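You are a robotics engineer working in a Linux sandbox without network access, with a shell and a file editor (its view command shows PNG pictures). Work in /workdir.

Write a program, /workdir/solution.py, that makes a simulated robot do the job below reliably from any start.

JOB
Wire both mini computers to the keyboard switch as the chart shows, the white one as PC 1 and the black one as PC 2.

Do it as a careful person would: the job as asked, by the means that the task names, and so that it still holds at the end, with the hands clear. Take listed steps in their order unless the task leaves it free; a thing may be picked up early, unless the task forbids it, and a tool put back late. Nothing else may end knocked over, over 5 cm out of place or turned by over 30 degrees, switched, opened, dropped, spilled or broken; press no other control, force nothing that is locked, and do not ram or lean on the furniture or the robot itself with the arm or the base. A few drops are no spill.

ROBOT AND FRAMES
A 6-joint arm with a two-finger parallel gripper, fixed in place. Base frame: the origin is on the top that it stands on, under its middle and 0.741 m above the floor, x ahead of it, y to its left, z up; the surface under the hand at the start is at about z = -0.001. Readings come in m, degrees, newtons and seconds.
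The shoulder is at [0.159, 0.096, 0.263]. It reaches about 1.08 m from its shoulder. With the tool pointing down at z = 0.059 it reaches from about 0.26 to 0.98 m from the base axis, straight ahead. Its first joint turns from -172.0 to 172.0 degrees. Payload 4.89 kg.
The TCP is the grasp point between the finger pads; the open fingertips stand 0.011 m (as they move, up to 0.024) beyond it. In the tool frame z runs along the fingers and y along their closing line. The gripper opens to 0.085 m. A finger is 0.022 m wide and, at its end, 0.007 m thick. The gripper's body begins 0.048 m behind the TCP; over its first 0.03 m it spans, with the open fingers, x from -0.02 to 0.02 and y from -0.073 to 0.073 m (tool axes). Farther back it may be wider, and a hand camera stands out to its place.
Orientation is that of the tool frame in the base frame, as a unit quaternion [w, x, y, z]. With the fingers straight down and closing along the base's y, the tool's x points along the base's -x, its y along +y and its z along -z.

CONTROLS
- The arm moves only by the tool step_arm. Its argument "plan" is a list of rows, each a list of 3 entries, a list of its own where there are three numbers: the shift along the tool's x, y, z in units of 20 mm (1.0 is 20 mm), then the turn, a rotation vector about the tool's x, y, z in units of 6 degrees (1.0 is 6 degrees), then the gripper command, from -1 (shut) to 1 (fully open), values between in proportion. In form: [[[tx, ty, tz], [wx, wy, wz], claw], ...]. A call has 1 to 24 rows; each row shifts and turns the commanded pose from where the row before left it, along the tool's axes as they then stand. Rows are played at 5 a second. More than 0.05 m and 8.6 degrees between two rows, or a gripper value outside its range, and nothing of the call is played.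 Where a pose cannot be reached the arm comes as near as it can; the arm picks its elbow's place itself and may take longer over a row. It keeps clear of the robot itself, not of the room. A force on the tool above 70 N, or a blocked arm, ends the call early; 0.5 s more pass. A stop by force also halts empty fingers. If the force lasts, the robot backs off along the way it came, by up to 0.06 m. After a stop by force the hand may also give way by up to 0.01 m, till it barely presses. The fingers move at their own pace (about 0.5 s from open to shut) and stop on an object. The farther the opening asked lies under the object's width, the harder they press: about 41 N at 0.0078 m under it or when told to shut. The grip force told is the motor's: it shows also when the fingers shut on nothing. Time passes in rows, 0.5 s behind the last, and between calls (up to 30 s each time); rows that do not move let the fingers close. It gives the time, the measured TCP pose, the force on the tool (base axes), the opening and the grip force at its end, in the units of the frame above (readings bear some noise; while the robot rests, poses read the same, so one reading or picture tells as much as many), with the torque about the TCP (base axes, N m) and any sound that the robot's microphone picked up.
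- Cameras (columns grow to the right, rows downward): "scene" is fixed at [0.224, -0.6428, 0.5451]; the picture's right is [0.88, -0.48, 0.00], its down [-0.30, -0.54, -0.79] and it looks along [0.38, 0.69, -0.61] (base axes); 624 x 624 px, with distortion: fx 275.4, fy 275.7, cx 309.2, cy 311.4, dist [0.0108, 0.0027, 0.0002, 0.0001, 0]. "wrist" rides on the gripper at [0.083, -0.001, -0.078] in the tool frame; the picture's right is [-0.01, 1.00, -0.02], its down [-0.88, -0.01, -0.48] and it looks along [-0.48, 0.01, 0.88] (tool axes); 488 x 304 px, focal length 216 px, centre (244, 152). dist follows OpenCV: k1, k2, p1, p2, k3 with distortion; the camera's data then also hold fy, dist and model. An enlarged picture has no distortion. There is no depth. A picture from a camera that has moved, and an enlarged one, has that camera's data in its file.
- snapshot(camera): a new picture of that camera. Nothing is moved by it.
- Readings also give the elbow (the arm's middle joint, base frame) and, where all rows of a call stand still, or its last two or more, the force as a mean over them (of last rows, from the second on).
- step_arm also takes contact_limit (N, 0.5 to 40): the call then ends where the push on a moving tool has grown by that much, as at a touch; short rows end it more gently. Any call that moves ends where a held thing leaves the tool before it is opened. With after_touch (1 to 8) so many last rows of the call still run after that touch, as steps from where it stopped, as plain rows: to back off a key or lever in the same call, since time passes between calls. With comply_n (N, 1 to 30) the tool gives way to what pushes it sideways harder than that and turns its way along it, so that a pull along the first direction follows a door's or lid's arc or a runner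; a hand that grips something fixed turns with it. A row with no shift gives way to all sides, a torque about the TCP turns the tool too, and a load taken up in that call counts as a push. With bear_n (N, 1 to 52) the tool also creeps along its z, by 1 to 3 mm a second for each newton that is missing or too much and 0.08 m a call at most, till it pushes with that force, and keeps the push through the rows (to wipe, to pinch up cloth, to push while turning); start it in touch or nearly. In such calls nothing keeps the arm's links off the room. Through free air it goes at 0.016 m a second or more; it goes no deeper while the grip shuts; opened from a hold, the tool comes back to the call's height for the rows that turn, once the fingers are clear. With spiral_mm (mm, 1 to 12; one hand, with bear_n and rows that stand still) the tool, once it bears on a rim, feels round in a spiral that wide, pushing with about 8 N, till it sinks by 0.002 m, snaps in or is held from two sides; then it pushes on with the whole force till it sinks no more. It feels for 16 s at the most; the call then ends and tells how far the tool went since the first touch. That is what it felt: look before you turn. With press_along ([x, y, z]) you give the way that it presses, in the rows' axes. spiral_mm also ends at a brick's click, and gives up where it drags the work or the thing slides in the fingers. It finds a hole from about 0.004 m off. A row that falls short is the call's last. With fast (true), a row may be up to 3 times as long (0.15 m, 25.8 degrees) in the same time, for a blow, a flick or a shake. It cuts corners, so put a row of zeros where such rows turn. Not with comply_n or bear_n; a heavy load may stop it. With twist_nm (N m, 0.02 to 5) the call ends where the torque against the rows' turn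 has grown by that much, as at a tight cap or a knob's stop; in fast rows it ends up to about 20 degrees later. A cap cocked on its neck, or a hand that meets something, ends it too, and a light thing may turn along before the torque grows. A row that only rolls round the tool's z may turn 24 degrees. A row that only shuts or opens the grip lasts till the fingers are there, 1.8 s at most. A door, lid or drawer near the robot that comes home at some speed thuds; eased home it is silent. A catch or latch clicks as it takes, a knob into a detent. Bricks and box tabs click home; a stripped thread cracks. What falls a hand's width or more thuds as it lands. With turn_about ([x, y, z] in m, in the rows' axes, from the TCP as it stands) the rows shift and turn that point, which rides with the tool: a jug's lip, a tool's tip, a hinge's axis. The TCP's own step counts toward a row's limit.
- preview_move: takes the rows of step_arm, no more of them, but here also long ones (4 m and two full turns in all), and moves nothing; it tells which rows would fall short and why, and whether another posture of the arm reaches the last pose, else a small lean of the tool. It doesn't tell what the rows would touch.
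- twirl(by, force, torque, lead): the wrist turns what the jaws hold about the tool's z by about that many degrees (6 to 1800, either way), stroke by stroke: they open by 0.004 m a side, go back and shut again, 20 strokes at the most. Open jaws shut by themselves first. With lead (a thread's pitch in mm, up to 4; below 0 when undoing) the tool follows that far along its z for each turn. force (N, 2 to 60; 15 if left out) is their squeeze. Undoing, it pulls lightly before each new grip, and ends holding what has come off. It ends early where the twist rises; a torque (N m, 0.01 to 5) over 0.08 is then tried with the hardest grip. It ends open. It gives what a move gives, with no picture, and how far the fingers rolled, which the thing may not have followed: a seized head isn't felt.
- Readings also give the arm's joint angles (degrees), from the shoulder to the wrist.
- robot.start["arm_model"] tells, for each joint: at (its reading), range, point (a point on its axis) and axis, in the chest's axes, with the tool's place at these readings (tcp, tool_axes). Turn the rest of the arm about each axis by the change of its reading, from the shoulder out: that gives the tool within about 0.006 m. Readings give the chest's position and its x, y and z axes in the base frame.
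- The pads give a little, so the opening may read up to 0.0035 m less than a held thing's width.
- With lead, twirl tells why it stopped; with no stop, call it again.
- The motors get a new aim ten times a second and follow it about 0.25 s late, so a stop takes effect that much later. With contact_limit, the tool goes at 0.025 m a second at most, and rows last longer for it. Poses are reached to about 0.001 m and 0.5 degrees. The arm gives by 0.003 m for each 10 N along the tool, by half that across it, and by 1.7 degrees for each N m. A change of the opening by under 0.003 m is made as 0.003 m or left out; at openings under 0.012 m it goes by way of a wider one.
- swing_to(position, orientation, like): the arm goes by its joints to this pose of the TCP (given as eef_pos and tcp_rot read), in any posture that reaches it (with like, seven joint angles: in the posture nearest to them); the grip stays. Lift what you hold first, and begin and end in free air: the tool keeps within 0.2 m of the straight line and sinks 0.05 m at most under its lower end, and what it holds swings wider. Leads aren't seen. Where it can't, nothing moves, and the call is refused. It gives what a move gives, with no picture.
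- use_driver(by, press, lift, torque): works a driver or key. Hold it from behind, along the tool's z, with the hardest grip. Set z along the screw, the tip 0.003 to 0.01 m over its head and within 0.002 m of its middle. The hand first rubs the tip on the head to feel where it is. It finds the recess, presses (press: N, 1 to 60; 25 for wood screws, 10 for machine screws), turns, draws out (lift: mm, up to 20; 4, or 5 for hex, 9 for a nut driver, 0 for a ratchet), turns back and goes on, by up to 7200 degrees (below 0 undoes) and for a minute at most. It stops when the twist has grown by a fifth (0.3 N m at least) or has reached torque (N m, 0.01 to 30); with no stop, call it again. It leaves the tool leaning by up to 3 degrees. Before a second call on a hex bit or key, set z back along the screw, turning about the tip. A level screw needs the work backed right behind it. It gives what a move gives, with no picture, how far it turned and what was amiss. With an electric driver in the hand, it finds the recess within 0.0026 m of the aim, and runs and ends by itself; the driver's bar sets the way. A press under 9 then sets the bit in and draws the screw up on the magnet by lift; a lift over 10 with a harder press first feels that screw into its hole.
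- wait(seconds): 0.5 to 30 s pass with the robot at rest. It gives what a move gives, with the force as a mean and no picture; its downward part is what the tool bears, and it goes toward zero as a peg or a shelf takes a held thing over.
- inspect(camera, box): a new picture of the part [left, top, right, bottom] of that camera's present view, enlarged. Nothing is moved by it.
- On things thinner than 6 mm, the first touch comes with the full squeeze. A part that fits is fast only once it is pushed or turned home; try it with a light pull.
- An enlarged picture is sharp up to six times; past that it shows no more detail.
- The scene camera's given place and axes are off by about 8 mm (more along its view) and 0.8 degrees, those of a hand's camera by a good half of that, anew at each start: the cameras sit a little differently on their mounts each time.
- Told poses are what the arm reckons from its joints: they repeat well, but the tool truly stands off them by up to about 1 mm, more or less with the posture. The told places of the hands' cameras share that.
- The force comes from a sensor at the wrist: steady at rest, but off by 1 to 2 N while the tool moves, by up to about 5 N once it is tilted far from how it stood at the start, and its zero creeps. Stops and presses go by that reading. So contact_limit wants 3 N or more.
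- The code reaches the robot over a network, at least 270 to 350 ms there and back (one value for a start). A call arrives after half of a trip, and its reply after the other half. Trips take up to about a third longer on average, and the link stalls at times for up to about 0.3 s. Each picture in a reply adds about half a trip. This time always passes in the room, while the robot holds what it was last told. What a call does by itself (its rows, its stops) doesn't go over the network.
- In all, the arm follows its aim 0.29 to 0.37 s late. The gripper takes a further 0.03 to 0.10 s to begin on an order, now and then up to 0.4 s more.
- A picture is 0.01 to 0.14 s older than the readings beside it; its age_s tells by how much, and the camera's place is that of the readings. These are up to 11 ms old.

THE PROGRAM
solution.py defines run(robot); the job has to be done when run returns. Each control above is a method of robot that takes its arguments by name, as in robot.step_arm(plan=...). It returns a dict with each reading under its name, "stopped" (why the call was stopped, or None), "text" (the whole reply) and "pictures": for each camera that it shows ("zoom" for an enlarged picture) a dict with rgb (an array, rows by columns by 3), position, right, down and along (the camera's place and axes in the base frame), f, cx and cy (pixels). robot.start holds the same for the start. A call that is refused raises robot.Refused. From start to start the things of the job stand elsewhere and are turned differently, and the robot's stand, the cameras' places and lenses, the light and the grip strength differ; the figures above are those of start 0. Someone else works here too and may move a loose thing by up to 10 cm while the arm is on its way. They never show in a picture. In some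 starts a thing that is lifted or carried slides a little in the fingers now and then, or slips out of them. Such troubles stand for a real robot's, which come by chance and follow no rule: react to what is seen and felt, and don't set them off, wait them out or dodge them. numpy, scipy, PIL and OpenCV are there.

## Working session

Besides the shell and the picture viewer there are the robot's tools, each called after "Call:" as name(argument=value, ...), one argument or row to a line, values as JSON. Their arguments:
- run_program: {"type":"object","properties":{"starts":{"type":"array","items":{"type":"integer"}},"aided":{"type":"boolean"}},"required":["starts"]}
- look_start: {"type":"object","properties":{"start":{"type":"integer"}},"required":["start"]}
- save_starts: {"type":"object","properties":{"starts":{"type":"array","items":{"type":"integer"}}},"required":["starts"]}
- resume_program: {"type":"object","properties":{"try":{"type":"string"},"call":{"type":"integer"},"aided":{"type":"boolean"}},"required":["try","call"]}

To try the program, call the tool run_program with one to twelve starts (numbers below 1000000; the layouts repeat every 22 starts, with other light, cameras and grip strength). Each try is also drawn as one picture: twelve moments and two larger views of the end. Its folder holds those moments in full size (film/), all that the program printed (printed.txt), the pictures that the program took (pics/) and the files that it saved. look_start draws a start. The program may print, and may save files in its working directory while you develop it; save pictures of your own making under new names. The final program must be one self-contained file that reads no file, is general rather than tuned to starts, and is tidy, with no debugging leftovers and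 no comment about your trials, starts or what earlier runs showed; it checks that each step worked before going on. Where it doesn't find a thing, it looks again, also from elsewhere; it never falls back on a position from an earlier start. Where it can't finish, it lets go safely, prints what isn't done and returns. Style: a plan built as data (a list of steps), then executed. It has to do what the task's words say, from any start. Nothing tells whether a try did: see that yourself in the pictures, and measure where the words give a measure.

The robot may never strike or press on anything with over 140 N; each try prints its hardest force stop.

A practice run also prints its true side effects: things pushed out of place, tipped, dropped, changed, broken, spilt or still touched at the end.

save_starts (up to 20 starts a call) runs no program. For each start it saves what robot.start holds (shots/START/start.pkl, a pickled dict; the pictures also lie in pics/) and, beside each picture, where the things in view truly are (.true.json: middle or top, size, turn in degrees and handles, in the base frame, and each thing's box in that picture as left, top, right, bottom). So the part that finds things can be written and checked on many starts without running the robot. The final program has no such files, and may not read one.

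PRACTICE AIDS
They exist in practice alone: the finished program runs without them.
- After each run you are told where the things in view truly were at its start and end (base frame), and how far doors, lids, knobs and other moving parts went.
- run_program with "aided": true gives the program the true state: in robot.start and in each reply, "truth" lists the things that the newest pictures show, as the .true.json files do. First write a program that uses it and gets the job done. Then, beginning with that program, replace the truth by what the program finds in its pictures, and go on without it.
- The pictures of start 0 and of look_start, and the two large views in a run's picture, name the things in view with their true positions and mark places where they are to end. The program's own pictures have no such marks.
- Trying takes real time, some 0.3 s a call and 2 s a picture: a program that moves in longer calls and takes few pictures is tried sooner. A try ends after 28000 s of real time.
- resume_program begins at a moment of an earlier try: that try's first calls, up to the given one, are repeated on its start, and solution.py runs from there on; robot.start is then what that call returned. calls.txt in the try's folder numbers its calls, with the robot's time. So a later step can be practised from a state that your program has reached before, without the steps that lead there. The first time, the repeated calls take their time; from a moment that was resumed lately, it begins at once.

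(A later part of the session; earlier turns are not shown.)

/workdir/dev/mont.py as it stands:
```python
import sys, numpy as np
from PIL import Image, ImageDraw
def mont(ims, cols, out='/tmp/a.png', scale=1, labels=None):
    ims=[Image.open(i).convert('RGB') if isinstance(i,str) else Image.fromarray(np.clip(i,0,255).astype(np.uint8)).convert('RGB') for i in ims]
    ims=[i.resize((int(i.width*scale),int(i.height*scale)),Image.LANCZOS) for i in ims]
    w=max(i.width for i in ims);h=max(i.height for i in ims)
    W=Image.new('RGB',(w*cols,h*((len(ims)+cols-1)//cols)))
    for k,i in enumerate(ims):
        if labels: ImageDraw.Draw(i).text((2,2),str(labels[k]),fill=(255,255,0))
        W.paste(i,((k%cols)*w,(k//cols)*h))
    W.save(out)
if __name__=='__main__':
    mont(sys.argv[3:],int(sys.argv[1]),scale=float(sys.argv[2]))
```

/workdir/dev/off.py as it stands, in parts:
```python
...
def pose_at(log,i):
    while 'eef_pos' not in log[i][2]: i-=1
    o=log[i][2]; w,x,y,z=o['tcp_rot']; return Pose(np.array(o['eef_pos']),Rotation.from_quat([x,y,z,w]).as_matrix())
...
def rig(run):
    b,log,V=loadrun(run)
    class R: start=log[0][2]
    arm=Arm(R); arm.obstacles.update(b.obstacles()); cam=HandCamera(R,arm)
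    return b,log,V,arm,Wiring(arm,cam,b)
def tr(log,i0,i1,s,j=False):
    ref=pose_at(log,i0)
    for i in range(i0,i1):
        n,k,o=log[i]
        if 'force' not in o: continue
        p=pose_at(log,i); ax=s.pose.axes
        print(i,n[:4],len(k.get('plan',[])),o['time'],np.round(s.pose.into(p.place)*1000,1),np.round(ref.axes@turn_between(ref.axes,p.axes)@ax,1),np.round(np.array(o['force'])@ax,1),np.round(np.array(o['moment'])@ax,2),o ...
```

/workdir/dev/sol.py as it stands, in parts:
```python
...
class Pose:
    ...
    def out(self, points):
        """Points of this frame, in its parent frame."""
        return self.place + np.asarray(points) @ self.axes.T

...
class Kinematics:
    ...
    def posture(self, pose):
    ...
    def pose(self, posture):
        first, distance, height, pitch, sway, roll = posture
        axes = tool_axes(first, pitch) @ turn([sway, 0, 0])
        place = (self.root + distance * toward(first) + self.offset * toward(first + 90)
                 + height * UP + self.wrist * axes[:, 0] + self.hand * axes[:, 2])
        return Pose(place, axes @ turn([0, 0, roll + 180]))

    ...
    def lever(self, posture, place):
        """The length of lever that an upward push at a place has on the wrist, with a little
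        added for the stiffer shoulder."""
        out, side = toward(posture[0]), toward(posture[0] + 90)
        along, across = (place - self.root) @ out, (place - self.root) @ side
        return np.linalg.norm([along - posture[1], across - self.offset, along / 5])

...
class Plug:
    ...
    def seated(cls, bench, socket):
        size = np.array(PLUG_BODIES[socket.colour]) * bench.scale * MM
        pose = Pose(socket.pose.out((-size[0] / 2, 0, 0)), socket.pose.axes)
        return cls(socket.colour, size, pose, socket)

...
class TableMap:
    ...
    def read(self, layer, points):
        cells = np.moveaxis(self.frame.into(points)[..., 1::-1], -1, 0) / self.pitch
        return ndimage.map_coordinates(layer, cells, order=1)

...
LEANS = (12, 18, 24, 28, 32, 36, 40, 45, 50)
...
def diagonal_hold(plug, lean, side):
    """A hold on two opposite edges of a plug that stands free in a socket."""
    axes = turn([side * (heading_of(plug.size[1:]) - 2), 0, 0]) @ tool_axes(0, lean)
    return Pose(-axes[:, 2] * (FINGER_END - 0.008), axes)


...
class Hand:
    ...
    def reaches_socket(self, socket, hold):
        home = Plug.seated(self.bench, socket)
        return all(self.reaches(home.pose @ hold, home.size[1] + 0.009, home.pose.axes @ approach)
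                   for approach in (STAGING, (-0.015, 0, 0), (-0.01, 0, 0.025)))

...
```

```bash
cd /workdir/dev; cat p1_base.py p2_arm.py; cat off.py; cat t8.py
```

```text
"""Wire a white and a black mini computer to a keyboard switch.

The hand camera is calibrated on the switch's lettering, the eight sockets are
triangulated and the four leads are traced.  From that a list of steps (one
plug, one socket each) is built and executed.  Lengths are in metres, forces in
newtons and angles in degrees.
"""
import itertools
from dataclasses import dataclass, field, replace
from functools import partial

import cv2
import numpy as np
from scipy import ndimage, optimize, special
from scipy.spatial.transform import Rotation

UP = np.array([0.0, 0.0, 1.0])
MM = 0.001


class Failed(Exception):
    """Something that was tried did not work."""


# ---------------------------------------------------------------- geometry

def unit(vector):
    return vector / np.linalg.norm(vector, axis=-1, keepdims=True)


def wrap(angle):
    return (angle + 180.0) % 360.0 - 180.0


def toward(heading):
    return np.array([np.cos(np.radians(heading)), np.sin(np.radians(heading)), 0.0])


def heading_of(vector):
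    return np.degrees(np.arctan2(vector[1], vector[0]))


def turn(rotation_vector):
    return Rotation.from_rotvec(rotation_vector, degrees=True).as_matrix()


def turn_between(first, second):
    """Rotation vector, in the first axes, that leads to the second axes."""
    return Rotation.from_matrix(first.T @ second).as_rotvec(degrees=True)


def level_axes(heading):
    """Axes with x along the heading and z up."""
    return turn(UP * heading)


def tool_axes(heading, lean):
    """Fingers down, camera side toward the heading, wrist leaning back from it."""
    return level_axes(heading) @ turn([0, -lean, 0]) @ np.diag([1.0, -1.0, -1.0])


def box_corners(low, high):
    return np.array(list(itertools.product(*zip(low, high))), float)


def box_distance(points, low, high):
    """Signed distance from points to an axis-aligned box."""
    excess = np.maximum(np.asarray(low) - points, points - np.asarray(high))
    return np.linalg.norm(np.maximum(excess, 0), axis=-1) + np.minimum(excess.max(-1), 0)


def is_near(place, places, distance):
    return any(np.linalg.norm(place - other) < distance for other in places)


@dataclass(eq=False)
class Pose:
    place: np.ndarray = field(default_factory=lambda: np.zeros(3))
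    axes: np.ndarray = field(default_factory=lambda: np.eye(3))

    def out(self, points):
        """Points of this frame, in its parent frame."""
        return self.place + np.asarray(points) @ self.axes.T

    def into(self, points):
        return (np.asarray(points) - self.place) @ self.axes

    def __matmul__(self, other):
        return Pose(self.out(other.place), self.axes @ other.axes)

    def inverse(self):
        return Pose(-self.place @ self.axes, self.axes.T)

    def shifted(self, shift):
        return Pose(self.place + shift, self.axes)

    @property
    def heading(self):
        return heading_of(self.axes[:, 0])


# --------------------------------------------------------------------- arm

FULL_OPENING = 0.085
FINGER_END = 0.024
FINGER_ADVANCE = 0.0006
FINGER_HALF_WIDTH = 0.011
FINGER_THICKNESS = 0.007
MOUNTING_PLATE = ((-0.16, -0.22, 0.06), (0.15, 0.13, 0.10))
MAST = ((-0.13, -0.19, 0.1), (-0.05, -0.115, 2))
WRIST_TO_COLUMN = 0.15
COLUMN_RADIUS = 0.076
SHOULDER_RADIUS = 0.085


def hand_spheres(opening):
    """Rows of x, y, z, radius in the tool frame that fill the hand above its fingertips."""
    rows = [(0.078, 0, -0.088, 0.024), (0.052, 0, -0.108, 0.012)]
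    rows += [(0, 0, z, 0.042) for z in (-0.125, -0.155, -0.185)]
    rows += [(-0.046, y, z, 0.013) for y in (-0.008, 0.008) for z in (-0.082, -0.11)]
    for side, x in itertools.product((-1, 1), (-0.008, 0.008)):
        pad = opening / 2
        knuckle, crank = np.array([pad + 0.018, -0.022]), np.array([0.054, -0.069])
        rows += [(x, side * (pad + 0.0035), z, 0.0035) for z in (0.012, 0.0, -0.01)]
        rows += [(x / 4, side * (pad + 0.009), z, 0.005) for z in (0.01, -0.004)]
        rows += [(x, side * y, z, 0.01) for y, z in np.linspace(knuckle, crank, 5)]
        rows += [(x, side * 0.018, z, 0.012) for z in (-0.03, -0.055, -0.08)]
    return np.array(rows)


class Kinematics:
    """The arm with its elbow up.  A posture is: first joint, the wrist's distance
    and height from the shoulder, and the three wrist angles."""

    def __init__(self, start):
        model = start["arm_model"]
        point, axis = np.array(model["point"]), np.array(model["axis"])
        self.root = point[0] + start["chest position"]
        self.offset = (point[5] - point[0]) @ axis[1]
        self.upper = np.linalg.norm(np.cross(point[3] - point[1], axis[1]))
        self.fore = np.linalg.norm(np.cross(point[4] - point[3], axis[1]))
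        self.wrist = abs((point[6] - point[5]) @ axis[5])
        self.hand = (model["tcp"] - point[5]) @ axis[6]
        self.roll_limit = model["range"][6][1]

    def posture(self, pose):
        along = pose.axes[:, 2]
        centre = pose.place - self.hand * along - self.root
        sine = self.offset / max(np.hypot(*centre[:2]), self.offset)
        first = heading_of(centre) - np.degrees(np.arcsin(sine))
        out, side = toward(first), toward(first + 90)
        link = unit(np.cross(along, side))
        wrist = centre - self.wrist * link
        return np.array([first, wrist @ out, wrist[2], heading_of([link @ out, link[2]]),
                         np.degrees(np.arcsin(along @ side)),
                         heading_of([-link @ pose.axes[:, 0], link @ pose.axes[:, 1]])])

    def pose(self, posture):
        first, distance, height, pitch, sway, roll = posture
        axes = tool_axes(first, pitch) @ turn([sway, 0, 0])
        place = (self.root + distance * toward(first) + self.offset * toward(first + 90)
                 + height * UP + self.wrist * axes[:, 0] + self.hand * axes[:, 2])
        return Pose(place, axes @ turn([0, 0, roll + 180]))

    def reach_margin(self, posture):
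        _, distance, height, _, _, roll = posture
        return min(np.hypot(max(distance, 0), max(height - 0.02, 0)) - WRIST_TO_COLUMN,
                   self.upper + self.fore - 0.012 - np.hypot(distance, height),
                   (self.roll_limit - 3 - abs(roll)) * 0.01)

    def lever(self, posture, place):
        """The length of lever that an upward push at a place has on the wrist, with a little
        added for the stiffer shoulder."""
        out, side = toward(posture[0]), toward(posture[0] + 90)
        along, across = (place - self.root) @ out, (place - self.root) @ side
        return np.linalg.norm([along - posture[1], across - self.offset, along / 5])

    def link_spheres(self, posture):
        first, distance, height, pitch, _, _ = posture
        out, side = toward(first), self.offset * toward(first + 90)
        span = np.hypot(distance, height)
        cosine = (span ** 2 + self.upper ** 2 - self.fore ** 2) / (2 * span * self.upper)
        rise = np.arctan2(height, distance) + np.arccos(np.clip(cosine, -1, 1))
        elbow = self.upper * (np.cos(rise) * out + np.sin(rise) * UP)
        wrist = distance * out + height * UP
        centre = wrist + side + self.wrist * tool_axes(first, pitch)[:, 0]
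        places = np.vstack([np.linspace(side + 0.4 * elbow, side + elbow, 5),
                            np.linspace(elbow, wrist, 6), wrist + side, centre,
                            np.linspace(elbow - side / 10, elbow + 1.15 * side, 4)])
        return np.column_stack([places + self.root, np.full(len(places), 0.055)])


class Arm:
    """Keeps the commanded pose, knows the obstacles and moves between them."""

    def __init__(self, robot):
        self.robot = robot
        self.model = Kinematics(robot.start)
        base = Pose(np.zeros(3), np.eye(3))
        self.obstacles = {"plate": (base, *MOUNTING_PLATE), "mast": (base, *MAST)}
        self.claw = 1.0
        self.heard = []
        self.barred = []
        self.note(robot.start)
        self.aim = self.pose

    def note(self, reply):
        w, x, y, z = reply["tcp_rot"]
        self.pose = Pose(np.array(reply["eef_pos"]), Rotation.from_quat([x, y, z, w]).as_matrix())
        self.force = np.array(reply.get("mean force") or reply["force"])
        self.opening = reply["opening"]
        if reply.get("heard"):
            self.heard.append(str(reply["heard"]))

    def snapped(self):
        return any("snap" in sound or "click" in sound for sound in self.heard)

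    def clearance(self, pose, opening=None):
        """Least room that arm and hand have at a pose; below zero it cannot be taken."""
        posture = self.model.posture(pose)
        hand = hand_spheres(self.opening if opening is None else opening)
        hand[:, :3] = pose.out(hand[:, :3])
        spheres = np.vstack([hand, self.model.link_spheres(posture)])
        column = hand[:, :3] - self.model.root
        column[:, 2] = np.maximum(column[:, 2] - 0.02, 0)
        shoulder = hand[:, :3] - self.model.root - self.model.offset * toward(posture[0] + 90)
        rooms = [(np.linalg.norm(offsets, axis=1) - hand[:, 3]).min() - radius
                 for offsets, radius in ((column, COLUMN_RADIUS), (shoulder, SHOULDER_RADIUS))]
        rooms.append(self.model.reach_margin(posture))
        rooms += [np.linalg.norm(pose.place - other.place) - 0.01
                  + np.linalg.norm(turn_between(pose.axes, other.axes)) * 0.004 for other in self.barred]
        for frame, low, high in self.obstacles.values():
            rooms.append((box_distance(frame.into(spheres[:, :3]), low, high) - spheres[:, 3]).min())
        return min(rooms)

    def rows(self, poses):
        return [[(here.into(there.place) / 0.02).tolist(),
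                 (turn_between(here.axes, there.axes) / 6).tolist(), self.claw]
                for here, there in zip([self.aim] + poses, poses)]

    def follow(self, poses, **options):
        """Goes through the poses; returns False if a force, a block or the reach ended it early."""
        for index in range(0, len(poses), 24):
            part = poses[index:index + 24]
            try:
                reply = self.robot.step_arm(plan=self.rows(part), **options)
            except self.robot.Refused as reason:
                raise Failed(f"a move was refused ({reason})") from reason
            self.note(reply)
            if "out of reach" in reply["text"]:
                self.rest()
                self.aim = self.pose
                self.barred.append(self.pose)
                log('short', reply["text"][-100:])  #DEV
                return False
            if reply["stopped"]:
                self.aim = self.pose if "measured" in reply["stopped"] else self.nearest_on(part)
                return False
            self.aim = part[-1]
        return True

    def nearest_on(self, poses):
        """The pose on the way through the poses that is nearest to where the tool stands."""
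        way = [pose for ends in zip([self.aim] + poses, poses) for pose in self.line(*ends, 0.1 * MM)]
        return min(way, key=lambda pose: np.linalg.norm(pose.place - self.pose.place))

    def line(self, start, goal, step):
        swing = turn_between(start.axes, goal.axes)
        shift = goal.place - start.place
        count = int(max(np.linalg.norm(shift) / step, np.linalg.norm(swing) / 7)) + 1
        return [Pose(start.place + part * shift, start.axes @ turn(part * swing))
                for part in np.arange(1, count + 1) / count]

    def arc(self, start, goal, step):
        """Poses from start to goal along which the posture changes evenly."""
        ends = self.model.posture(start), self.model.posture(goal)
        rough = [self.model.pose(posture) for posture in np.linspace(*ends, 9)]
        rate = max(max(np.linalg.norm(b.place - a.place) / step,
                       np.linalg.norm(turn_between(a.axes, b.axes)) / 7)
                   for a, b in zip(rough, rough[1:]))
        between = np.linspace(*ends, int(8 * rate) + 2)[1:-1]
        return [self.model.pose(posture) for posture in between] + [goal]

    def keeps_clear(self, poses, room):
        """Whether a way has so much room, or at least about as much as the arm has now."""
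        needed = min(room, self.clearance(self.aim) - 2 * MM)
        return all(self.clearance(pose) >= needed for pose in poses)

    def route(self, goal, step):
        """The lowest way to the goal that keeps clear, or None."""
        room = min(0.01, self.clearance(goal) - 2 * MM)
        lowest = min(self.aim.place[2], goal.place[2])
        heights = lowest + np.array([0, 0.03, 0.06, 0.1, 0.15, 0.22, 0.3])
        for height, way in itertools.product(heights, (self.line, self.arc)):
            start, end = (pose.shifted(UP * max(height - pose.place[2], 0))
                          for pose in (self.aim, goal))
            poses = way(start, end, step)
            if start.place[2] > self.aim.place[2]:
                poses = self.line(self.aim, start, step) + poses
            if end.place[2] > goal.place[2]:
                poses += self.line(end, goal, step)
            if self.keeps_clear(poses, room):
                return poses
        return None

    def travel(self, goal, step=0.035, **options):
        poses = self.route(goal, step)
        if poses is None:
            raise Failed("no clear way for the arm")
        if not self.follow(poses, **options) or np.linalg.norm(self.pose.place - goal.place) > 0.01:
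            raise Failed("the arm did not get through")
        self.settle()

    def settle(self):
        """Moves are relative, so the commanded pose creeps; in free air the reading corrects it."""
        self.aim = Pose(self.aim.place + 0.6 * (self.pose.place - self.aim.place),
                        self.aim.axes @ turn(0.3 * turn_between(self.aim.axes, self.pose.axes)))

    def slide(self, goal, step=0.01, **options):
        return self.follow(self.line(self.aim, goal, step), **options)

    def grip(self, opening):
        self.claw = float(np.clip(2 * opening / FULL_OPENING - 1, -1, 1))
        self.follow([self.aim])

    def rest(self):
        self.note(self.robot.wait(seconds=0.5))


import pickle, sys
sys.path.insert(0,'/workdir/dev')
from sol import *
from mont import mont
np.set_printoptions(suppress=True,linewidth=200,precision=4)
def load(s):
    d='/workdir/runs/%s_start%d/'%('011' if s in (5,6,8) else '007',s)
    log=pickle.load(open(d+'log.pkl','rb')); place,axes,scale,pts,me=pickle.load(open(d+'bench.pkl','rb'))
    b=Bench(Pose(place,axes),scale); on=BenchSurvey.SIDES==0; b.fit(BenchSurvey.NOMINAL[on],pts[on])
    for i,p in enumerate(pts[6:]): b.sockets.append(Socket(['the white computer','PC 1','PC 2','the black computer'][i//2],['red','blue'][i%2],Pose(p,level_axes(b.inward))))
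    ins=[o for n,k,o in log if n=='inspect'][-5:]
    views=[View(o['pictures']['zoom'],me) for o in ins]
    tr={}
    for o in [log[0][2]]+ins:
        for t in o['truth']:
            if 'plug' in t['name']: tr[tuple(np.round(t['centre'],2))]=t
    return b,views,list(tr.values()),log
def loadrun(name):
    d='/workdir/runs/%s/'%name
    log=pickle.load(open(d+'log.pkl','rb')); place,axes,scale,mid,socks,me=pickle.load(open(d+'bench.pkl','rb'))
    b=Bench(Pose(place,axes),scale,mid,[Socket(a,c,Pose(p,x)) for a,c,p,x in socks])
    return b,log,lambda i:View(log[i][2]['pictures']['zoom'],me)
def pose_at(log,i):
    while 'eef_pos' not in log[i][2]: i-=1
    o=log[i][2]; w,x,y,z=o['tcp_rot']; return Pose(np.array(o['eef_pos']),Rotation.from_quat([x,y,z,w]).as_matrix())
def show(log,*idx):
    for i in idx:
        n,k,o=log[i]; print(i,n,len(k.get('plan',[])),{a:b for a,b in k.items() if a!='plan'},[o.get(a) for a in ('stopped','time','eef_pos','force','opening','gripper_force','heard')])
def why(arm,pose,opening=0.03):
    posture=arm.model.posture(pose); hand=hand_spheres(opening); hand[:,:3]=pose.out(hand[:,:3]); sp=np.vstack([hand,arm.model.link_spheres(posture)])
    r={'reach':arm.model.reach_margin(posture)}
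    for k,(f,lo,hi) in arm.obstacles.items():
        d=box_distance(f.into(sp[:,:3]),lo,hi)-sp[:,3]; r[(str(k),int(d.argmin()),len(hand))]=d.min()
    k=min(r,key=r.get); return np.round(posture,2),k,round(r[k]*1000,1),round(arm.clearance(pose,opening)*1000,1)
def rig(run):
    b,log,V=loadrun(run)
    class R: start=log[0][2]
    arm=Arm(R); arm.obstacles.update(b.obstacles()); cam=HandCamera(R,arm)
    return b,log,V,arm,Wiring(arm,cam,b)
def tr(log,i0,i1,s,j=False):
    ref=pose_at(log,i0)
    for i in range(i0,i1):
        n,k,o=log[i]
        if 'force' not in o: continue
        p=pose_at(log,i); ax=s.pose.axes
        print(i,n[:4],len(k.get('plan',[])),o['time'],np.round(s.pose.into(p.place)*1000,1),np.round(ref.axes@turn_between(ref.axes,p.axes)@ax,1),np.round(np.array(o['force'])@ax,1),np.round(np.array(o['moment'])@ax,2),o['opening'],o['joint angles'] if j else '')
from off import *
import glob,os,re
rows=[]
for d in sorted(glob.glob('/workdir/runs/0[23]*_start*')):
    if not os.path.exists(d+'/bench.pkl') or not os.path.exists(d+'/out.txt') or d.split('/')[-1]<'020': continue
    try: b,log,V,arm,w=rig(os.path.basename(d))
    except Exception as e: continue
    m=arm.model
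    for i,tr_ in re.findall(r'\[(\d+) \d+\] push (.*)',open(d+'/out.txt').read()):
        i=int(i); n=len(tr_.split()); 
        if min(float(x.split('/')[0]) for x in tr_.split())>6.3 and not log[i][2]['stopped']: continue
        amp=[70 if o['stopped'] else abs(o['force'][2]-o['mean force'][2]) for _,_,o in log[i-n+1:i+1] if o.get('mean force') or o['stopped']]
        p=pose_at(log,i); po=m.posture(p); sp=m.link_spheres(po)[:,:3]; out=toward(po[0]); side=toward(po[0]+90)
        tip=p.place+toward(b.inward)*0.025
        link=tool_axes(po[0],po[3])[:,0]
        l=[(tip-m.root)@out,(tip-sp[5])@out,(tip-sp[10])@out,np.cross(link,tip-sp[12])[2]]
        rows.append((os.path.basename(d),i,max(amp),np.mean(amp),*l,po[1],log[i][2]['opening']))
pickle.dump(rows,open('chat.pkl','wb'))
```

```bash
cd /workdir/dev; cat > /tmp/q.py <<'E'
from off import *
b,log,V,arm,w=rig('031_start21')
s=b.sockets[0]
tr(log,135,146,s,True)
print()
tr(log,279,291,s,True)
for i in range(138,144): print(i,log[i][1]); 
print(log[141][2]['text'])
m=arm.model
for side in (1,-1):
  for lean in LEANS:
    h=diagonal_hold(Plug.seated(b,s),lean,side); home=Plug.seated(b,s)
    po=m.posture(home.pose@h)
    print(side,lean,np.round(po,3),round(m.lever(po,s.pose.place),3),w.hand.reaches_socket(s,h),w.hand.reaches_socket(b.sockets[2],h),w.hand.reaches_socket(b.sockets[4],h))
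E
PYTHONPATH=. python3 /tmp/q.py
```

```text
Traceback (most recent call last):
  File "/tmp/q.py", line 1, in <module>
    from off import *
  File "/workdir/dev/off.py", line 3, in <module>
    from sol import *
  File "/workdir/dev/sol.py", line 12, in <module>
    import cv2
ModuleNotFoundError: No module named 'cv2'
```

```bash
cd /workdir/dev; cp /tmp/q.py q.py; python3 q.py
```

```text
135 wait 0 280.9 [-92.9  -6.4  32.5] [0. 0. 0.] [-2.1 -0.8  0.1] [ 0.14 -0.12 -0.13] 0.0228 [-73.0, 14.6, 0.0, 143.5, 118.4, 103.1, 29.4]
137 step 9 284.3 [-38.8  -5.7  11.7] [-0.1 -0.2  0.1] [-2.8 -0.8  0.2] [ 0.13 -0.17 -0.18] 0.0228 [-69.9, 16.0, 0.0, 150.4, 126.2, 101.2, 31.8]
138 step 1 285.6 [-34.   -6.2  12.6] [0. 0. 0.] [-2.5 -0.7  0.1] [ 0.14 -0.15 -0.15] 0.0228 [-69.5, 15.5, 0.0, 150.9, 126.2, 100.9, 32.1]
139 wait 0 287.0 [-34.   -6.1  12.6] [0. 0. 0.] [-2.5 -1.   0. ] [ 0.18 -0.16 -0.14] 0.0228 [-69.5, 15.5, 0.0, 150.9, 126.2, 100.9, 32.1]
140 step 7 289.5 [-30.2  -5.6  11.8] [ 0.   0.2 -0. ] [-5.  -0.7 -4.1] [ 0.03  0.02 -0.18] 0.0228 [-69.3, 15.3, 0.0, 151.5, 126.9, 100.8, 32.3]
141 step 7 292.3 [-27.1  -5.7  11.8] [0.2 0.2 0.1] [-3.1  0.3 -4.3] [ 0.03  0.17 -0.07] 0.0228 [-68.9, 15.3, 0.0, 151.7, 127.0, 100.8, 32.7]
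142 step 2 293.9 [-27.3  -5.6  12. ] [0.4 0.3 0. ] [  1.2   8.  -39.3] [0.09 1.08 0.15] 0.0228 [-68.9, 15.3, 0.0, 151.7, 126.8, 100.9, 32.9]
143 step 2 294.8 [-27.4  -5.6  11.8] [0.3 0.3 0.1] [-6.  -5.4 19.3] [ 0.32 -0.64 -0.23] 0.0228 [-68.9, 15.3, 0.0, 151.7, 127.0, 100.8, 32.8]
144 step 7 296.9 [-27.5  -5.6  11.5] [0.4 0.5 0. ] [-4.2 -0.5 -2.4] [ 0.15 -0.05 -0.11] 0.0228 [-68.8, 15.4, 0.0, 151.7, 127.1, 100.9, 33.0]
145 step 6 297.9 [-27.5  -5.5  11.2] [0.5 0.6 0. ] [-5.  -5.  15.7] [ 0.21 -0.59 -0.27] 0.0228 [-68.8, 15.4, 0.0, 151.8, 127.3, 101.0, 33.0]

279 wait 0 595.9 [-92.6  -6.4  32.4] [0. 0. 0.] [-1.8 -1.1 -0.1] [ 0.16 -0.11 -0.11] 0.0228 [-72.9, 14.5, 0.0, 143.6, 118.5, 103.1, 29.5]
281 step 9 599.4 [-37.3  -7.1  11.7] [ 0.1 -0.1  0.1] [-2.7 -1.8 -0.4] [ 0.27 -0.22 -0.1 ] 0.0228 [-69.5, 15.9, 0.0, 150.4, 126.2, 101.0, 32.2]
282 step 1 600.6 [-33.7  -6.8  12.6] [0. 0. 0.] [-2.7 -1.4 -0.8] [ 0.22 -0.24 -0.12] 0.0228 [-69.3, 15.4, 0.0, 150.9, 126.2, 100.9, 32.3]
283 wait 0 602.0 [-33.7  -6.7  12.6] [0. 0. 0.] [-2.2 -1.1 -0.9] [ 0.2  -0.19 -0.12] 0.0228 [-69.3, 15.4, 0.0, 150.9, 126.2, 100.9, 32.3]
284 step 7 604.5 [-30.2  -6.5  11.9] [0.1 0.  0.1] [-4.6 -1.7 -0.3] [ 0.23 -0.1  -0.08] 0.0228 [-69.1, 15.5, 0.0, 151.3, 126.7, 100.8, 32.5]
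285 step 7 606.9 [-28.6  -6.5  12. ] [0.2 0.5 0.3] [-10.8   2.4  -0.6] [ 0.24 -0.02  0.01] 0.0228 [-68.7, 15.2, 0.0, 151.6, 127.0, 100.9, 32.7]
286 step 6 609.1 [-27.3  -6.3  12.2] [0.2 0.6 0.5] [-13.9   2.7  -1.3] [0.21 0.03 0.03] 0.0228 [-68.5, 15.0, 0.0, 151.9, 127.2, 100.9, 32.8]
287 step 6 611.4 [-24.1  -6.3  12. ] [0.2 0.5 0.4] [-11.9   1.4  -1.6] [0.22 0.02 0.01] 0.0228 [-68.4, 14.9, 0.0, 152.2, 127.3, 100.7, 32.9]
288 step 6 613.6 [-22.5  -6.1  11.8] [0.1 0.8 0.4] [-16.    2.5  -2.2] [ 0.18  0.06 -0.01] 0.0228 [-68.2, 14.7, 0.0, 152.4, 127.4, 100.6, 33.1]
289 step 2 615.0 [-22.7  -6.   11.5] [ 0.1 -0.1  0.3] [-0.2 -0.8 -0.2] [ 0.14 -0.08 -0.05] 0.0228 [-68.5, 15.1, 0.0, 152.2, 127.0, 100.5, 32.8]
290 step 1 616.5 [-23.1  -6.   11.6] [0.1 0.  0.1] [-2.2 -1.   0.3] [ 0.14 -0.12 -0.12] 0.0316 [-68.6, 15.2, 0.0, 152.1, 127.0, 100.5, 32.8]
138 {'plan': [[[0.226089397774096, 0.009423522543128712, 0.11710948410536871], [-0.002170924623014762, 0.001873066891097747, 0.0075610039640629], -1.0]]}
139 {'seconds': 0.5}
140 {'plan': [[[0.04244281277775224, 0.0018528768171067363, 0.029668690567518793], [0.00012605341007210124, 0.0018908011510800902, -0.0004684030124267197], -1.0], [[0.042436846475665264, 0.0018553502256579073, 0.02967706935866219], [0.0001260534100716745, 0.0018908011510799518, -0.0004684030124268279], -1.0], [[0.042430878393342975, 0.0018578234521064306, 0.029685446935627417], [0.00012605341007237918, 0.001890801151080021, -0.00046840301242679743], -1.0], [[0.042424908531036504, 0.0018602964963489762, 0.02969382329806549], [0.00012605341007158714, 0.0018908011510799258, -0.00046840301242676426], -1.0], [[0.0, 0.0, 0.0], [3.018276043810369e-16, -3.0155523409951644e-16, 2.8127040439287185e-16], -1.0], [[0.0, 0.0, 0.0], [0.0, 0.0, 0.0], -1.0], [[0.0, 0.0, 0.0], [0.0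, 0.0, 0.0], -1.0]]}
141 {'plan': [[[0.04120943452298962, 0.0011217538251909872, 0.028393438533236174], [0.0, 0.0, 0.0], -1.0], [[0.04120943452298929, 0.0011217538251897584, 0.028393438533236726], [0.0, 0.0, 0.0], -1.0], [[0.04120943452298945, 0.001121753825189597, 0.028393438533236465], [0.0, 0.0, 0.0], -1.0], [[0.04120943452298962, 0.0011217538251909872, 0.028393438533236174], [0.0, 0.0, 0.0], -1.0], [[0.0, 0.0, 0.0], [0.0, 0.0, 0.0], -1.0], [[0.0, 0.0, 0.0], [0.0, 0.0, 0.0], -1.0], [[0.0, 0.0, 0.0], [0.0, 0.0, 0.0], -1.0]]}
142 {'plan': [[[-0.0706155146718335, 0.010906886894283947, -0.05689549382409596], [-0.016808348705206932, 0.032776279975153706, -0.013236574605351192], -1.0], [[-0.07043496833955684, 0.010909471347994188, -0.057118359408279036], [-0.016808348705206835, 0.03277627997515321, -0.01323657460535124], -1.0]]}
143 {'plan': [[[-0.25284933568368906, 0.03158648297027305, -0.13168917573604136], [-0.01907049289160221, 0.03637431518483312, -0.0292121370833298], -1.0], [[-0.252441849897106, 0.031077506024433703, -0.13258896073195847], [-0.019070492891601953, 0.03637431518483301, -0.029212137083329495], -1.0]]}
time: 292.3
eef_pos: [0.1872, -0.0832, 0.0447]
tcp_rot: [-0.352, 0.704, 0.616, 0.022]
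force: [-0.3, -3.1, -4.3]
mean force: [-0.27, -8.73, -0.59]
moment: [-0.17, 0.03, -0.07]
opening: 0.0228
gripper_force: 90.7
joint angles: [-68.9, 15.3, 0.0, 151.7, 127.0, 100.8, 32.7]
elbow: [0.107, -0.102, 0.673]
joints allow a turn about the tool's z of: [140.0, -200.0]
chest position: [-0.0001, -0.0001, 0.2629]
chest axes: [[1.0, 0.0, 0.0001], [0.0, 1.0, 0.0], [-0.0001, 0.0, 1.0]]
stops so far: 1, the hardest at 74 N
stopped in row 7: the force on the tool passed its limit at 74 N (the readings are from after the stop); the commanded pose is now the measured one
1 12 [-57.017   0.143   0.037 -25.894 -15.782  39.173] 0.073 False True True
1 18 [-60.87    0.159   0.037 -29.882 -13.886  36.898] 0.078 True True True
1 24 [-64.391   0.175   0.035 -34.178 -12.232  34.958] 0.089 True True True
1 28 [-66.574   0.186   0.032 -37.181 -11.246  33.832] 0.099 True True True
1 32 [-68.64    0.197   0.028 -40.276 -10.34   32.828] 0.111 True True True
1 36 [-70.601   0.209   0.024 -43.45   -9.507  31.935] 0.123 True True True
1 40 [-72.47    0.22    0.018 -46.691  -8.737  31.146] 0.136 False True True
1 45 [-74.691   0.235   0.009 -50.822  -7.853  30.291] 0.153 False True True
1 50 [-76.805   0.249  -0.001 -55.025  -7.045  29.572] 0.17 False True True
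-1 12 [-177.972   -0.088    0.04   -28.035  -11.255  -88.562] 0.083 False False True
-1 18 [-149.591   -0.015    0.041  -32.582   -2.664  -63.727] 0.068 False False True
-1 24 [-135.348    0.034    0.038  -36.048    0.291  -51.887] 0.082 False False True
-1 28 [-129.157    0.06     0.034  -38.597    1.006  -46.99 ] 0.094 False False True
-1 32 [-124.257    0.085    0.03   -41.345    1.318  -43.29 ] 0.107 False True True
-1 36 [-120.203    0.108    0.025  -44.257    1.405  -40.384] 0.121 False True True
-1 40 [-116.743    0.13     0.018  -47.3      1.355  -38.044] 0.134 False True True
-1 45 [-113.022    0.156    0.01   -51.249    1.175  -35.702] 0.152 False True True
-1 50 [-109.792    0.18    -0.001  -55.322    0.914  -33.844] 0.169 False True True
```

```bash
cd /workdir/dev; cat > q.py <<'E'
from off import *
import glob,os,re
rows=[]
for d in sorted(glob.glob('/workdir/runs/0[23]*_start*')):
    if not os.path.exists(d+'/bench.pkl') or not os.path.exists(d+'/out.txt') or d.split('/')[-1]<'020': continue
    try: b,log,V,arm,w=rig(os.path.basename(d))
    except Exception as e: continue
    m=arm.model
    for i,tr_ in re.findall(r'\[(\d+) \d+\] push (.*)',open(d+'/out.txt').read()):
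        i=int(i); n=len(tr_.split()); 
        if min(float(x.split('/')[0]) for x in tr_.split())>6.3 and not log[i][2]['stopped']: continue
        amp=[70 if o['stopped'] else abs(o['force'][2]-o['mean force'][2]) for _,_,o in log[i-n+1:i+1] if o.get('mean force') or o['stopped']]
        p=pose_at(log,i); po=m.posture(p)
        s=min(b.sockets,key=lambda s:np.linalg.norm((s.pose.place-p.place)[:2]))
        rows.append((m.lever(po,s.pose.place),os.path.basename(d),i,max(amp),np.mean(amp),po[1],log[i][2]['opening'],log[i][2]['gripper_force'],b.sockets.index(s)))
rows.sort()
pickle.dump(rows,open('chat2.pkl','wb'))
print(len(rows))
for r in rows:
    if r[0]<0.118 or r[3]>6: print('%.3f %s %d max %.0f mean %.0f d %.2f open %.4f %.0fN s%d'%r)
E
python3 q.py
```

```text
386
0.057 026_start0 438 max 8 mean 2 d 0.16 open 0.0160 40N s1
0.063 026_start4 201 max 17 mean 4 d 0.17 open 0.0159 82N s1
0.071 026_start9 343 max 34 mean 11 d 0.16 open 0.0201 67N s0
0.073 026_start7 411 max 70 mean 70 d 0.17 open 0.0164 93N s1
0.073 026_start7 425 max 25 mean 4 d 0.16 open 0.0164 94N s1
0.075 026_start0 116 max 11 mean 4 d 0.19 open 0.0224 40N s0
0.075 026_start7 171 max 0 mean 0 d 0.17 open 0.0204 94N s0
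0.076 028_start22 115 max 0 mean 0 d 0.20 open 0.0224 38N s0
0.077 030_start21 512 max 70 mean 70 d 0.16 open 0.0228 90N s0
0.078 030_start21 518 max 70 mean 70 d 0.16 open 0.0224 91N s0
0.078 030_start21 321 max 70 mean 70 d 0.16 open 0.0224 91N s0
0.079 030_start21 229 max 70 mean 70 d 0.16 open 0.0224 90N s0
0.079 030_start21 420 max 70 mean 70 d 0.16 open 0.0224 91N s0
0.080 026_start2 307 max 1 mean 0 d 0.16 open 0.0160 35N s1
0.080 028_start25 137 max 1 mean 0 d 0.16 open 0.0087 0N s0
0.080 030_start21 140 max 70 mean 70 d 0.16 open 0.0224 91N s0
0.080 030_start21 235 max 70 mean 70 d 0.16 open 0.0224 92N s0
0.083 026_start3 129 max 15 mean 6 d 0.16 open 0.0156 68N s1
0.084 028_start26 171 max 12 mean 2 d 0.17 open 0.0195 64N s0
0.085 026_start3 91 max 7 mean 2 d 0.17 open 0.0195 68N s0
0.086 026_start4 131 max 0 mean 0 d 0.17 open 0.0196 82N s0
0.087 029_start44 115 max 24 mean 11 d 0.21 open 0.0224 81N s0
0.088 029_start26 138 max 13 mean 3 d 0.17 open 0.0200 64N s0
0.089 026_start7 443 max 0 mean 0 d 0.20 open 0.0080 0N s1
0.089 026_start9 380 max 8 mean 3 d 0.20 open 0.0160 68N s1
0.090 028_start22 405 max 0 mean 0 d 0.20 open 0.0160 38N s1
0.090 029_start44 438 max 1 mean 0 d 0.20 open 0.0160 80N s1
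0.090 029_start48 127 max 2 mean 1 d 0.17 open 0.0200 88N s0
0.090 030_start13 173 max 1 mean 0 d 0.20 open 0.0207 67N s0
0.090 026_start0 399 max 12 mean 6 d 0.24 open 0.0195 41N s2
0.091 028_start22 367 max 0 mean 0 d 0.24 open 0.0196 38N s2
0.091 030_start10 250 max 7 mean 1 d 0.18 open 0.0203 94N s0
0.092 029_start44 400 max 35 mean 7 d 0.24 open 0.0196 81N s2
0.092 028_start30 288 max 0 mean 0 d 0.22 open 0.0208 67N s0
0.092 029_start30 282 max 0 mean 0 d 0.22 open 0.0208 68N s0
0.092 030_start15 130 max 0 mean 0 d 0.24 open 0.0200 80N s0
0.093 029_start48 203 max 0 mean 0 d 0.20 open 0.0160 89N s1
0.093 030_start17 310 max 1 mean 0 d 0.22 open 0.0199 62N s0
0.094 029_start46 191 max 4 mean 1 d 0.18 open 0.0160 59N s1
0.094 030_start12 91 max 0 mean 0 d 0.22 open 0.0207 30N s0
0.095 030_start21 869 max 2 mean 1 d 0.26 open 0.0160 90N s3
0.095 029_start29 206 max 9 mean 4 d 0.19 open 0.0204 66N s0
0.095 030_start16 171 max 1 mean 0 d 0.21 open 0.0200 22N s0
0.095 028_start26 247 max 0 mean 0 d 0.20 open 0.0160 64N s1
0.095 030_start14 353 max 1 mean 0 d 0.19 open 0.0205 29N s0
0.095 028_start24 195 max 10 mean 2 d 0.18 open 0.0160 94N s1
0.095 029_start51 166 max 0 mean 0 d 0.19 open 0.0203 70N s0
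0.095 030_start20 409 max 0 mean 0 d 0.21 open 0.0200 55N s0
0.096 029_start26 179 max 32 mean 6 d 0.26 open 0.0200 64N s2
0.096 030_start18 439 max 0 mean 0 d 0.21 open 0.0196 38N s0
0.096 029_start48 164 max 18 mean 6 d 0.26 open 0.0200 89N s2
0.096 029_start26 240 max 1 mean 0 d 0.20 open 0.0160 64N s1
0.096 028_start26 325 max 30 mean 7 d 0.26 open 0.0200 64N s2
0.096 026_start4 238 max 0 mean 0 d 0.25 open 0.0196 82N s2
0.096 030_start19 129 max 1 mean 0 d 0.17 open 0.0208 58N s0
0.097 028_start30 213 max 0 mean 0 d 0.25 open 0.0168 68N s1
0.098 030_start13 387 max 0 mean 0 d 0.23 open 0.0168 67N s1
0.098 029_start47 91 max 9 mean 3 d 0.18 open 0.0195 94N s0
0.099 028_start25 115 max 19 mean 3 d 0.18 open 0.0198 32N s0
0.099 030_start10 386 max 0 mean 0 d 0.22 open 0.0163 94N s1
0.099 029_start30 206 max 1 mean 0 d 0.25 open 0.0168 68N s1
0.099 026_start0 92 max 0 mean 0 d 0.28 open 0.0195 41N s2
0.099 029_start30 245 max 23 mean 7 d 0.29 open 0.0208 67N s2
0.099 028_start22 91 max 1 mean 0 d 0.28 open 0.0196 38N s2
0.099 028_start30 251 max 13 mean 7 d 0.29 open 0.0208 68N s2
0.099 029_start44 91 max 0 mean 0 d 0.28 open 0.0196 81N s2
0.100 030_start13 350 max 0 mean 0 d 0.28 open 0.0207 67N s2
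0.101 030_start15 206 max 0 mean 0 d 0.27 open 0.0160 80N s1
0.102 029_start44 300 max 1 mean 0 d 0.28 open 0.0160 80N s3
0.102 029_start46 228 max 6 mean 2 d 0.25 open 0.0200 59N s2
0.102 026_start2 345 max 1 mean 0 d 0.25 open 0.0200 36N s2
0.102 026_start0 186 max 13 mean 5 d 0.28 open 0.0160 40N s3
0.102 030_start10 424 max 26 mean 10 d 0.27 open 0.0203 94N s2
0.102 028_start22 192 max 8 mean 5 d 0.28 open 0.0160 38N s3
0.102 030_start17 208 max 0 mean 0 d 0.25 open 0.0163 63N s1
0.103 028_start24 308 max 0 mean 0 d 0.25 open 0.0200 95N s2
0.103 030_start21 679 max 1 mean 0 d 0.18 open 0.0160 91N s1
0.103 030_start16 348 max 1 mean 0 d 0.25 open 0.0160 22N s1
0.104 030_start15 168 max 0 mean 0 d 0.32 open 0.0200 80N s2
0.104 030_start12 129 max 0 mean 0 d 0.25 open 0.0167 30N s1
0.104 029_start46 154 max 1 mean 0 d 0.16 open 0.0200 59N s0
0.104 026_start2 155 max 5 mean 1 d 0.16 open 0.0200 35N s0
0.105 030_start18 364 max 0 mean 0 d 0.25 open 0.0160 38N s1
0.105 026_start5 411 max 0 mean 0 d 0.17 open 0.0164 87N s1
0.105 029_start51 379 max 0 mean 0 d 0.22 open 0.0163 70N s1
0.105 030_start14 91 max 0 mean 0 d 0.23 open 0.0163 28N s1
0.105 028_start31 345 max 0 mean 0 d 0.21 open 0.0200 92N s0
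0.106 029_start29 383 max 1 mean 0 d 0.23 open 0.0165 65N s1
0.106 030_start20 370 max 0 mean 0 d 0.24 open 0.0160 55N s1
0.106 028_start26 92 max 0 mean 0 d 0.30 open 0.0160 64N s3
0.106 026_start4 93 max 0 mean 0 d 0.30 open 0.0159 82N s3
0.107 029_start26 97 max 1 mean 0 d 0.30 open 0.0160 64N s3
0.107 030_start17 170 max 0 mean 0 d 0.31 open 0.0199 62N s2
0.107 030_start19 167 max 0 mean 0 d 0.21 open 0.0168 59N s1
0.107 030_start12 453 max 22 mean 5 d 0.31 open 0.0207 30N s2
0.107 029_start48 91 max 1 mean 0 d 0.30 open 0.0160 89N s3
0.107 029_start53 342 max 4 mean 1 d 0.22 open 0.0201 49N s0
0.107 028_start24 156 max 2 mean 0 d 0.16 open 0.0200 95N s0
0.108 029_start47 129 max 0 mean 0 d 0.22 open 0.0156 94N s1
0.108 031_start21 288 max 0 mean 0 d 0.19 open 0.0228 91N s0
0.109 030_start16 133 max 0 mean 0 d 0.32 open 0.0196 22N s2
0.109 028_start25 175 max 0 mean 0 d 0.22 open 0.0160 33N s1
0.109 031_start43 142 max 15 mean 4 d 0.20 open 0.0228 38N s0
0.109 028_start26 347 max 1 mean 0 d 0.30 open 0.0091 1N s2
0.109 029_start51 315 max 0 mean 0 d 0.30 open 0.0203 70N s2
0.110 031_start43 180 max 0 mean 0 d 0.31 open 0.0197 38N s4
0.110 031_start22 115 max 1 mean 0 d 0.24 open 0.0224 38N s0
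0.110 031_start21 325 max 5 mean 1 d 0.31 open 0.0196 91N s4
0.110 030_start20 308 max 1 mean 0 d 0.31 open 0.0200 55N s2
0.110 031_start22 191 max 0 mean 0 d 0.32 open 0.0160 38N s3
0.110 031_start16 249 max 1 mean 0 d 0.23 open 0.0196 22N s0
0.110 028_start30 99 max 0 mean 0 d 0.33 open 0.0168 68N s3
0.110 030_start13 312 max 0 mean 0 d 0.32 open 0.0168 67N s3
0.110 029_start26 201 max 0 mean 0 d 0.30 open 0.0091 1N s2
0.110 030_start21 640 max 1 mean 0 d 0.31 open 0.0196 91N s4
0.110 029_start30 91 max 0 mean 0 d 0.33 open 0.0168 68N s3
0.110 029_start29 319 max 18 mean 6 d 0.30 open 0.0204 66N s2
0.110 031_start26 220 max 2 mean 0 d 0.22 open 0.0160 64N s1
0.110 029_start50 271 max 0 mean 0 d 0.17 open 0.0168 56N s1
0.110 031_start12 413 max 1 mean 0 d 0.33 open 0.0207 30N s2
0.110 030_start19 205 max 0 mean 0 d 0.29 open 0.0208 59N s2
0.110 031_start12 92 max 0 mean 0 d 0.24 open 0.0207 30N s0
0.111 028_start28 307 max 1 mean 0 d 0.17 open 0.0168 43N s1
0.111 030_start18 400 max 0 mean 0 d 0.32 open 0.0196 38N s2
0.111 026_start6 230 max 2 mean 1 d 0.17 open 0.0168 32N s1
0.111 026_start7 351 max 1 mean 0 d 0.30 open 0.0204 93N s2
0.111 031_start26 97 max 0 mean 0 d 0.32 open 0.0160 63N s3
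0.111 028_start24 233 max 0 mean 0 d 0.30 open 0.0160 94N s3
0.111 029_start49 433 max 14 mean 2 d 0.26 open 0.0205 38N s2
0.111 028_start27 519 max 1 mean 0 d 0.26 open 0.0204 58N s2
0.111 026_start2 383 max 0 mean 0 d 0.29 open 0.0160 36N s3
0.111 030_start10 91 max 0 mean 0 d 0.32 open 0.0163 94N s3
0.112 031_start43 217 max 1 mean 0 d 0.29 open 0.0160 37N s3
0.112 026_start5 344 max 0 mean 0 d 0.26 open 0.0203 88N s2
0.112 029_start46 266 max 3 mean 1 d 0.29 open 0.0160 58N s3
0.113 031_start21 364 max 0 mean 0 d 0.29 open 0.0160 91N s3
0.113 030_start21 400 max 0 mean 0 d 0.27 open 0.0196 91N s2
0.113 030_start21 492 max 0 mean 0 d 0.27 open 0.0196 90N s2
0.113 030_start14 314 max 1 mean 0 d 0.31 open 0.0205 28N s2
0.113 030_start15 91 max 0 mean 0 d 0.36 open 0.0160 79N s3
0.113 030_start21 716 max 1 mean 0 d 0.27 open 0.0196 91N s2
0.113 030_start21 209 max 0 mean 0 d 0.27 open 0.0196 90N s2
0.114 030_start21 301 max 1 mean 0 d 0.27 open 0.0196 90N s2
0.114 031_start26 178 max 1 mean 0 d 0.30 open 0.0195 64N s2
0.114 031_start21 141 max 70 mean 70 d 0.20 open 0.0228 91N s0
0.114 031_start21 401 max 1 mean 0 d 0.27 open 0.0196 91N s2
0.114 031_start43 255 max 1 mean 0 d 0.27 open 0.0197 38N s2
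0.114 030_start11 268 max 15 mean 7 d 0.26 open 0.0205 26N s2
0.114 031_start21 265 max 1 mean 0 d 0.27 open 0.0196 91N s2
0.114 031_start16 211 max 1 mean 0 d 0.33 open 0.0196 22N s2
0.114 030_start16 302 max 3 mean 0 d 0.26 open 0.0160 22N s1
0.114 026_start3 166 max 0 mean 0 d 0.31 open 0.0195 69N s2
0.114 030_start21 585 max 1 mean 0 d 0.27 open 0.0196 90N s2
0.114 029_start44 262 max 1 mean 0 d 0.34 open 0.0196 81N s4
0.114 031_start22 153 max 1 mean 0 d 0.34 open 0.0196 38N s4
0.115 028_start25 213 max 0 mean 0 d 0.31 open 0.0198 33N s2
0.115 026_start0 300 max 0 mean 0 d 0.34 open 0.0195 41N s4
0.115 028_start22 154 max 0 mean 0 d 0.34 open 0.0196 38N s4
0.115 029_start47 167 max 1 mean 0 d 0.31 open 0.0195 94N s2
0.116 029_start53 380 max 0 mean 0 d 0.25 open 0.0160 48N s1
0.116 028_start31 383 max 0 mean 0 d 0.25 open 0.0160 92N s1
0.116 031_start16 288 max 1 mean 0 d 0.26 open 0.0160 22N s1
0.116 029_start49 371 max 0 mean 0 d 0.18 open 0.0165 38N s1
0.116 026_start6 267 max 14 mean 5 d 0.27 open 0.0204 31N s2
0.116 031_start12 376 max 0 mean 0 d 0.35 open 0.0167 30N s3
0.117 031_start12 131 max 0 mean 0 d 0.27 open 0.0167 30N s1
0.117 030_start17 132 max 0 mean 0 d 0.35 open 0.0163 63N s3
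0.117 030_start12 821 max 1 mean 0 d 0.35 open 0.0167 30N s3
0.117 028_start28 269 max 0 mean 0 d 0.27 open 0.0203 42N s2
0.117 029_start50 233 max 0 mean 0 d 0.27 open 0.0203 56N s2
```

```bash
cd /workdir/dev; sed -n 128,142p ../runs/031_start21/calls.txt | cut -c1-170; cat shim.py | head -80
```

```text
128 261.4 s step_arm
129 262.9 s step_arm
130 266.9 s step_arm
131 269.1 s step_arm
132 270.5 s wait
133 270.9 s inspect
134 279.5 s step_arm
135 280.9 s wait
136 281.3 s inspect
137 284.3 s step_arm
138 285.6 s step_arm
139 287.0 s wait
140 289.5 s step_arm
141 292.3 s step_arm
142 293.9 s step_arm

# ---- development only
import pickle, time, traceback
class Spy:
    def __init__(s, robot):
        s._r=robot; s.start=robot.start; s.Refused=robot.Refused; s.log=[('start',{},robot.start)]; s.truth=robot.start.get('truth'); s.time=0
    def __getattr__(s, name):
        f=getattr(s._r,name)
        def call(**kw):
            if s.time>LIMIT: raise SystemError('dev time limit')
            o=f(**kw); s.log.append((name,kw,o)); s.time=o.get('time',s.time)
            if o.get('truth'): s.truth=o['truth']
            if o.get('stopped') and 'contact_limit' not in kw: log('stopped:',o['stopped'][:90],o.get('force'))
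            if o.get('heard') and o['heard']!='snap': log('heard:',o['heard'])
            return o
        return call
LIMIT=2000
np.set_printoptions(suppress=True,linewidth=200)
def log(*a): print('[%d %.0f]'%(len(SPY.log)-1,SPY.time),*a,file=OUT,flush=True)
def dev_truth(pose):
    ts=[t for t in SPY.log[-1][2].get('truth') or [] if 'plug' in t['name']]
    if not ts: return ''
    t=min(ts,key=lambda t:np.linalg.norm(t['centre']-pose.place))
    return 'T%s y%.0f t%s'%(np.round(pose.into(t['centre'])*1000,1),wrap(t.get('yaw',0)+90-pose.heading),t.get('tilt'))
def dev_bench(b,c):
    log('bench',np.round(b.frame.place,4),round(b.frame.heading,2),round(b.scale,4),np.round(c.mount_error*[1e3,1e3,1e3,1,1,1],2))
    pickle.dump((b.frame.place,b.frame.axes,b.scale,b.middles,[(s.device,s.colour,s.pose.place,s.pose.axes) for s in b.sockets],c.mount_error),open('bench.pkl','wb'))
def dev_survey(w,plugs):
    m=w.overview; im=np.ascontiguousarray(np.dstack([m.solid['blue']+m.faint['blue'],m.solid['blue'],m.solid['red']+m.faint['red']])*127).astype(np.uint8)
    for p in plugs:
        if p.cord is not None and len(plugs)==4: cv2.polylines(im,[np.int32(m.frame.into(p.cord)[:,:2]/m.pitch)],False,(0,255,0))
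    cv2.imwrite('map%03d.png'%(len(SPY.log)-1),im[::-1])
    log('survey',' '.join(('S' if p.socket else '%.2f'%p.score)+'E'*int(p.on_edge)+('(%.0f/%.0f)'%p.costs if len(plugs)==4 else '') for p in plugs))
def dev_close(w,plug,seen,tilted,share,m):
    cv2.imwrite("close%03d.png"%(len(SPY.log)-1),np.uint8(np.dstack([m.taken,m.high,m.hanging])*255)[::-1])
    if m.covers(plug): log("covered")
    log('close',np.round(w.bench.frame.into(plug.pose.place)[:2],3),round(wrap(plug.pose.heading-w.bench.inward)),'%.2f %.2f'%(seen.score,share),'dz %.1f'%((tilted.place-plug.pose.place)[2]*1000),np.round(turn_between(plug.pose.axes,tilted.axes),1),dev_truth(plug.pose))
def dev_hand(h,view,plug,pose,share):
    log('hand %.2f %.2f'%(plug.pose.into(pose.place)[0]*1000,share),dev_truth(plug.pose))
def dev_end(w):
    log('END',len(w.layout.home))
_run=run
def run(robot):
    global SPY,OUT
    OUT=open('out.txt','w')
    SPY=Spy(robot); t=time.time(); c=time.process_time()
    try: _run(SPY)
    except SystemError: print('dev limit')
    except Exception: traceback.print_exc(file=__import__('sys').stdout)
    pickle.dump(SPY.log,open('log.pkl','wb')); print('real %.0f cpu %.0f'%(time.time()-t,time.process_time()-c))
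```

```bash
cd /workdir/dev; cp ../solution.py /tmp/solution_keep.py; cat > ../solution.py <<'E'
def run(robot):
    for o in (0,0.004,0.008,0.012,0.016,0.020,0):
        r=robot.step_arm(plan=[[[0,0,0],[0,0,0],2*o/0.085-1]]*3)
        print(o,r['opening'],r['gripper_force'])
E
```

```text
(no output)
```

Call:
resume_program(
  try="031_start21",
  call=135,
)

```text
start 21: the program ran to its end; ended at 293 s after 7 calls; force stops 0; side effects: ks video lead one a is still touched; picture: runs/032_start21/film.png
truly, at the start (base frame, m): red video lead middle [0.207, -0.328, -0.003]; red video plug middle [0.197, -0.249, 0.0], turned -56.0 degrees; red video plug middle [0.255, -0.195, 0.0], turned -18.0 degrees; blue usb lead middle [0.436, -0.272, 0.002]; blue usb plug middle [0.321, -0.18, -0.001], turned 46.0 degrees; blue usb plug middle [0.421, -0.196, 0.002], turned 36.0 degrees; red video lead middle [0.509, -0.277, -0.002]; red video plug middle [0.472, -0.16, 0.001], turned 1.0 degrees; red video plug middle [0.544, -0.159, 0.0], turned 0.0 degrees; blue usb lead middle [0.591, -0.291, -0.001]; blue usb plug middle [0.646, -0.196, -0.001], turned -62.0 degrees; blue usb plug middle [0.71, -0.231, -0.001], turned -51.0 degrees
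truly, at the end (base frame, m): red video lead middle [0.251, -0.244, 0.011]; red video plug middle [0.182, -0.141, 0.053], turned 0.0 degrees; red video plug middle [0.247, -0.131, 0.0], turned 28.0 degrees; blue usb lead middle [0.438, -0.271, 0.002]; blue usb plug middle [0.323, -0.18, -0.001], turned 53.0 degrees; blue usb plug middle [0.421, -0.196, 0.002], turned 36.0 degrees; red video lead middle [0.509, -0.277, -0.002]; red video plug middle [0.472, -0.16, 0.001], turned 1.0 degrees; red video plug middle [0.544, -0.159, 0.0], turned 0.0 degrees; blue usb lead middle [0.591, -0.291, -0.001]; blue usb plug middle [0.646, -0.196, -0.001], turned -62.0 degrees; blue usb plug middle [0.71, -0.231, -0.001], turned -51.0 degrees; wiring chart middle [0.389, 0.154, 0.119], turned -7.0 degrees
0 0.0228 90.4
0.004 0.0228 90.9
0.008 0.0228 90.8
0.012 0.0228 90.8
0.016 0.0228 49.1
0.02 0.0228 22.0
0 0.0228 83.9
```

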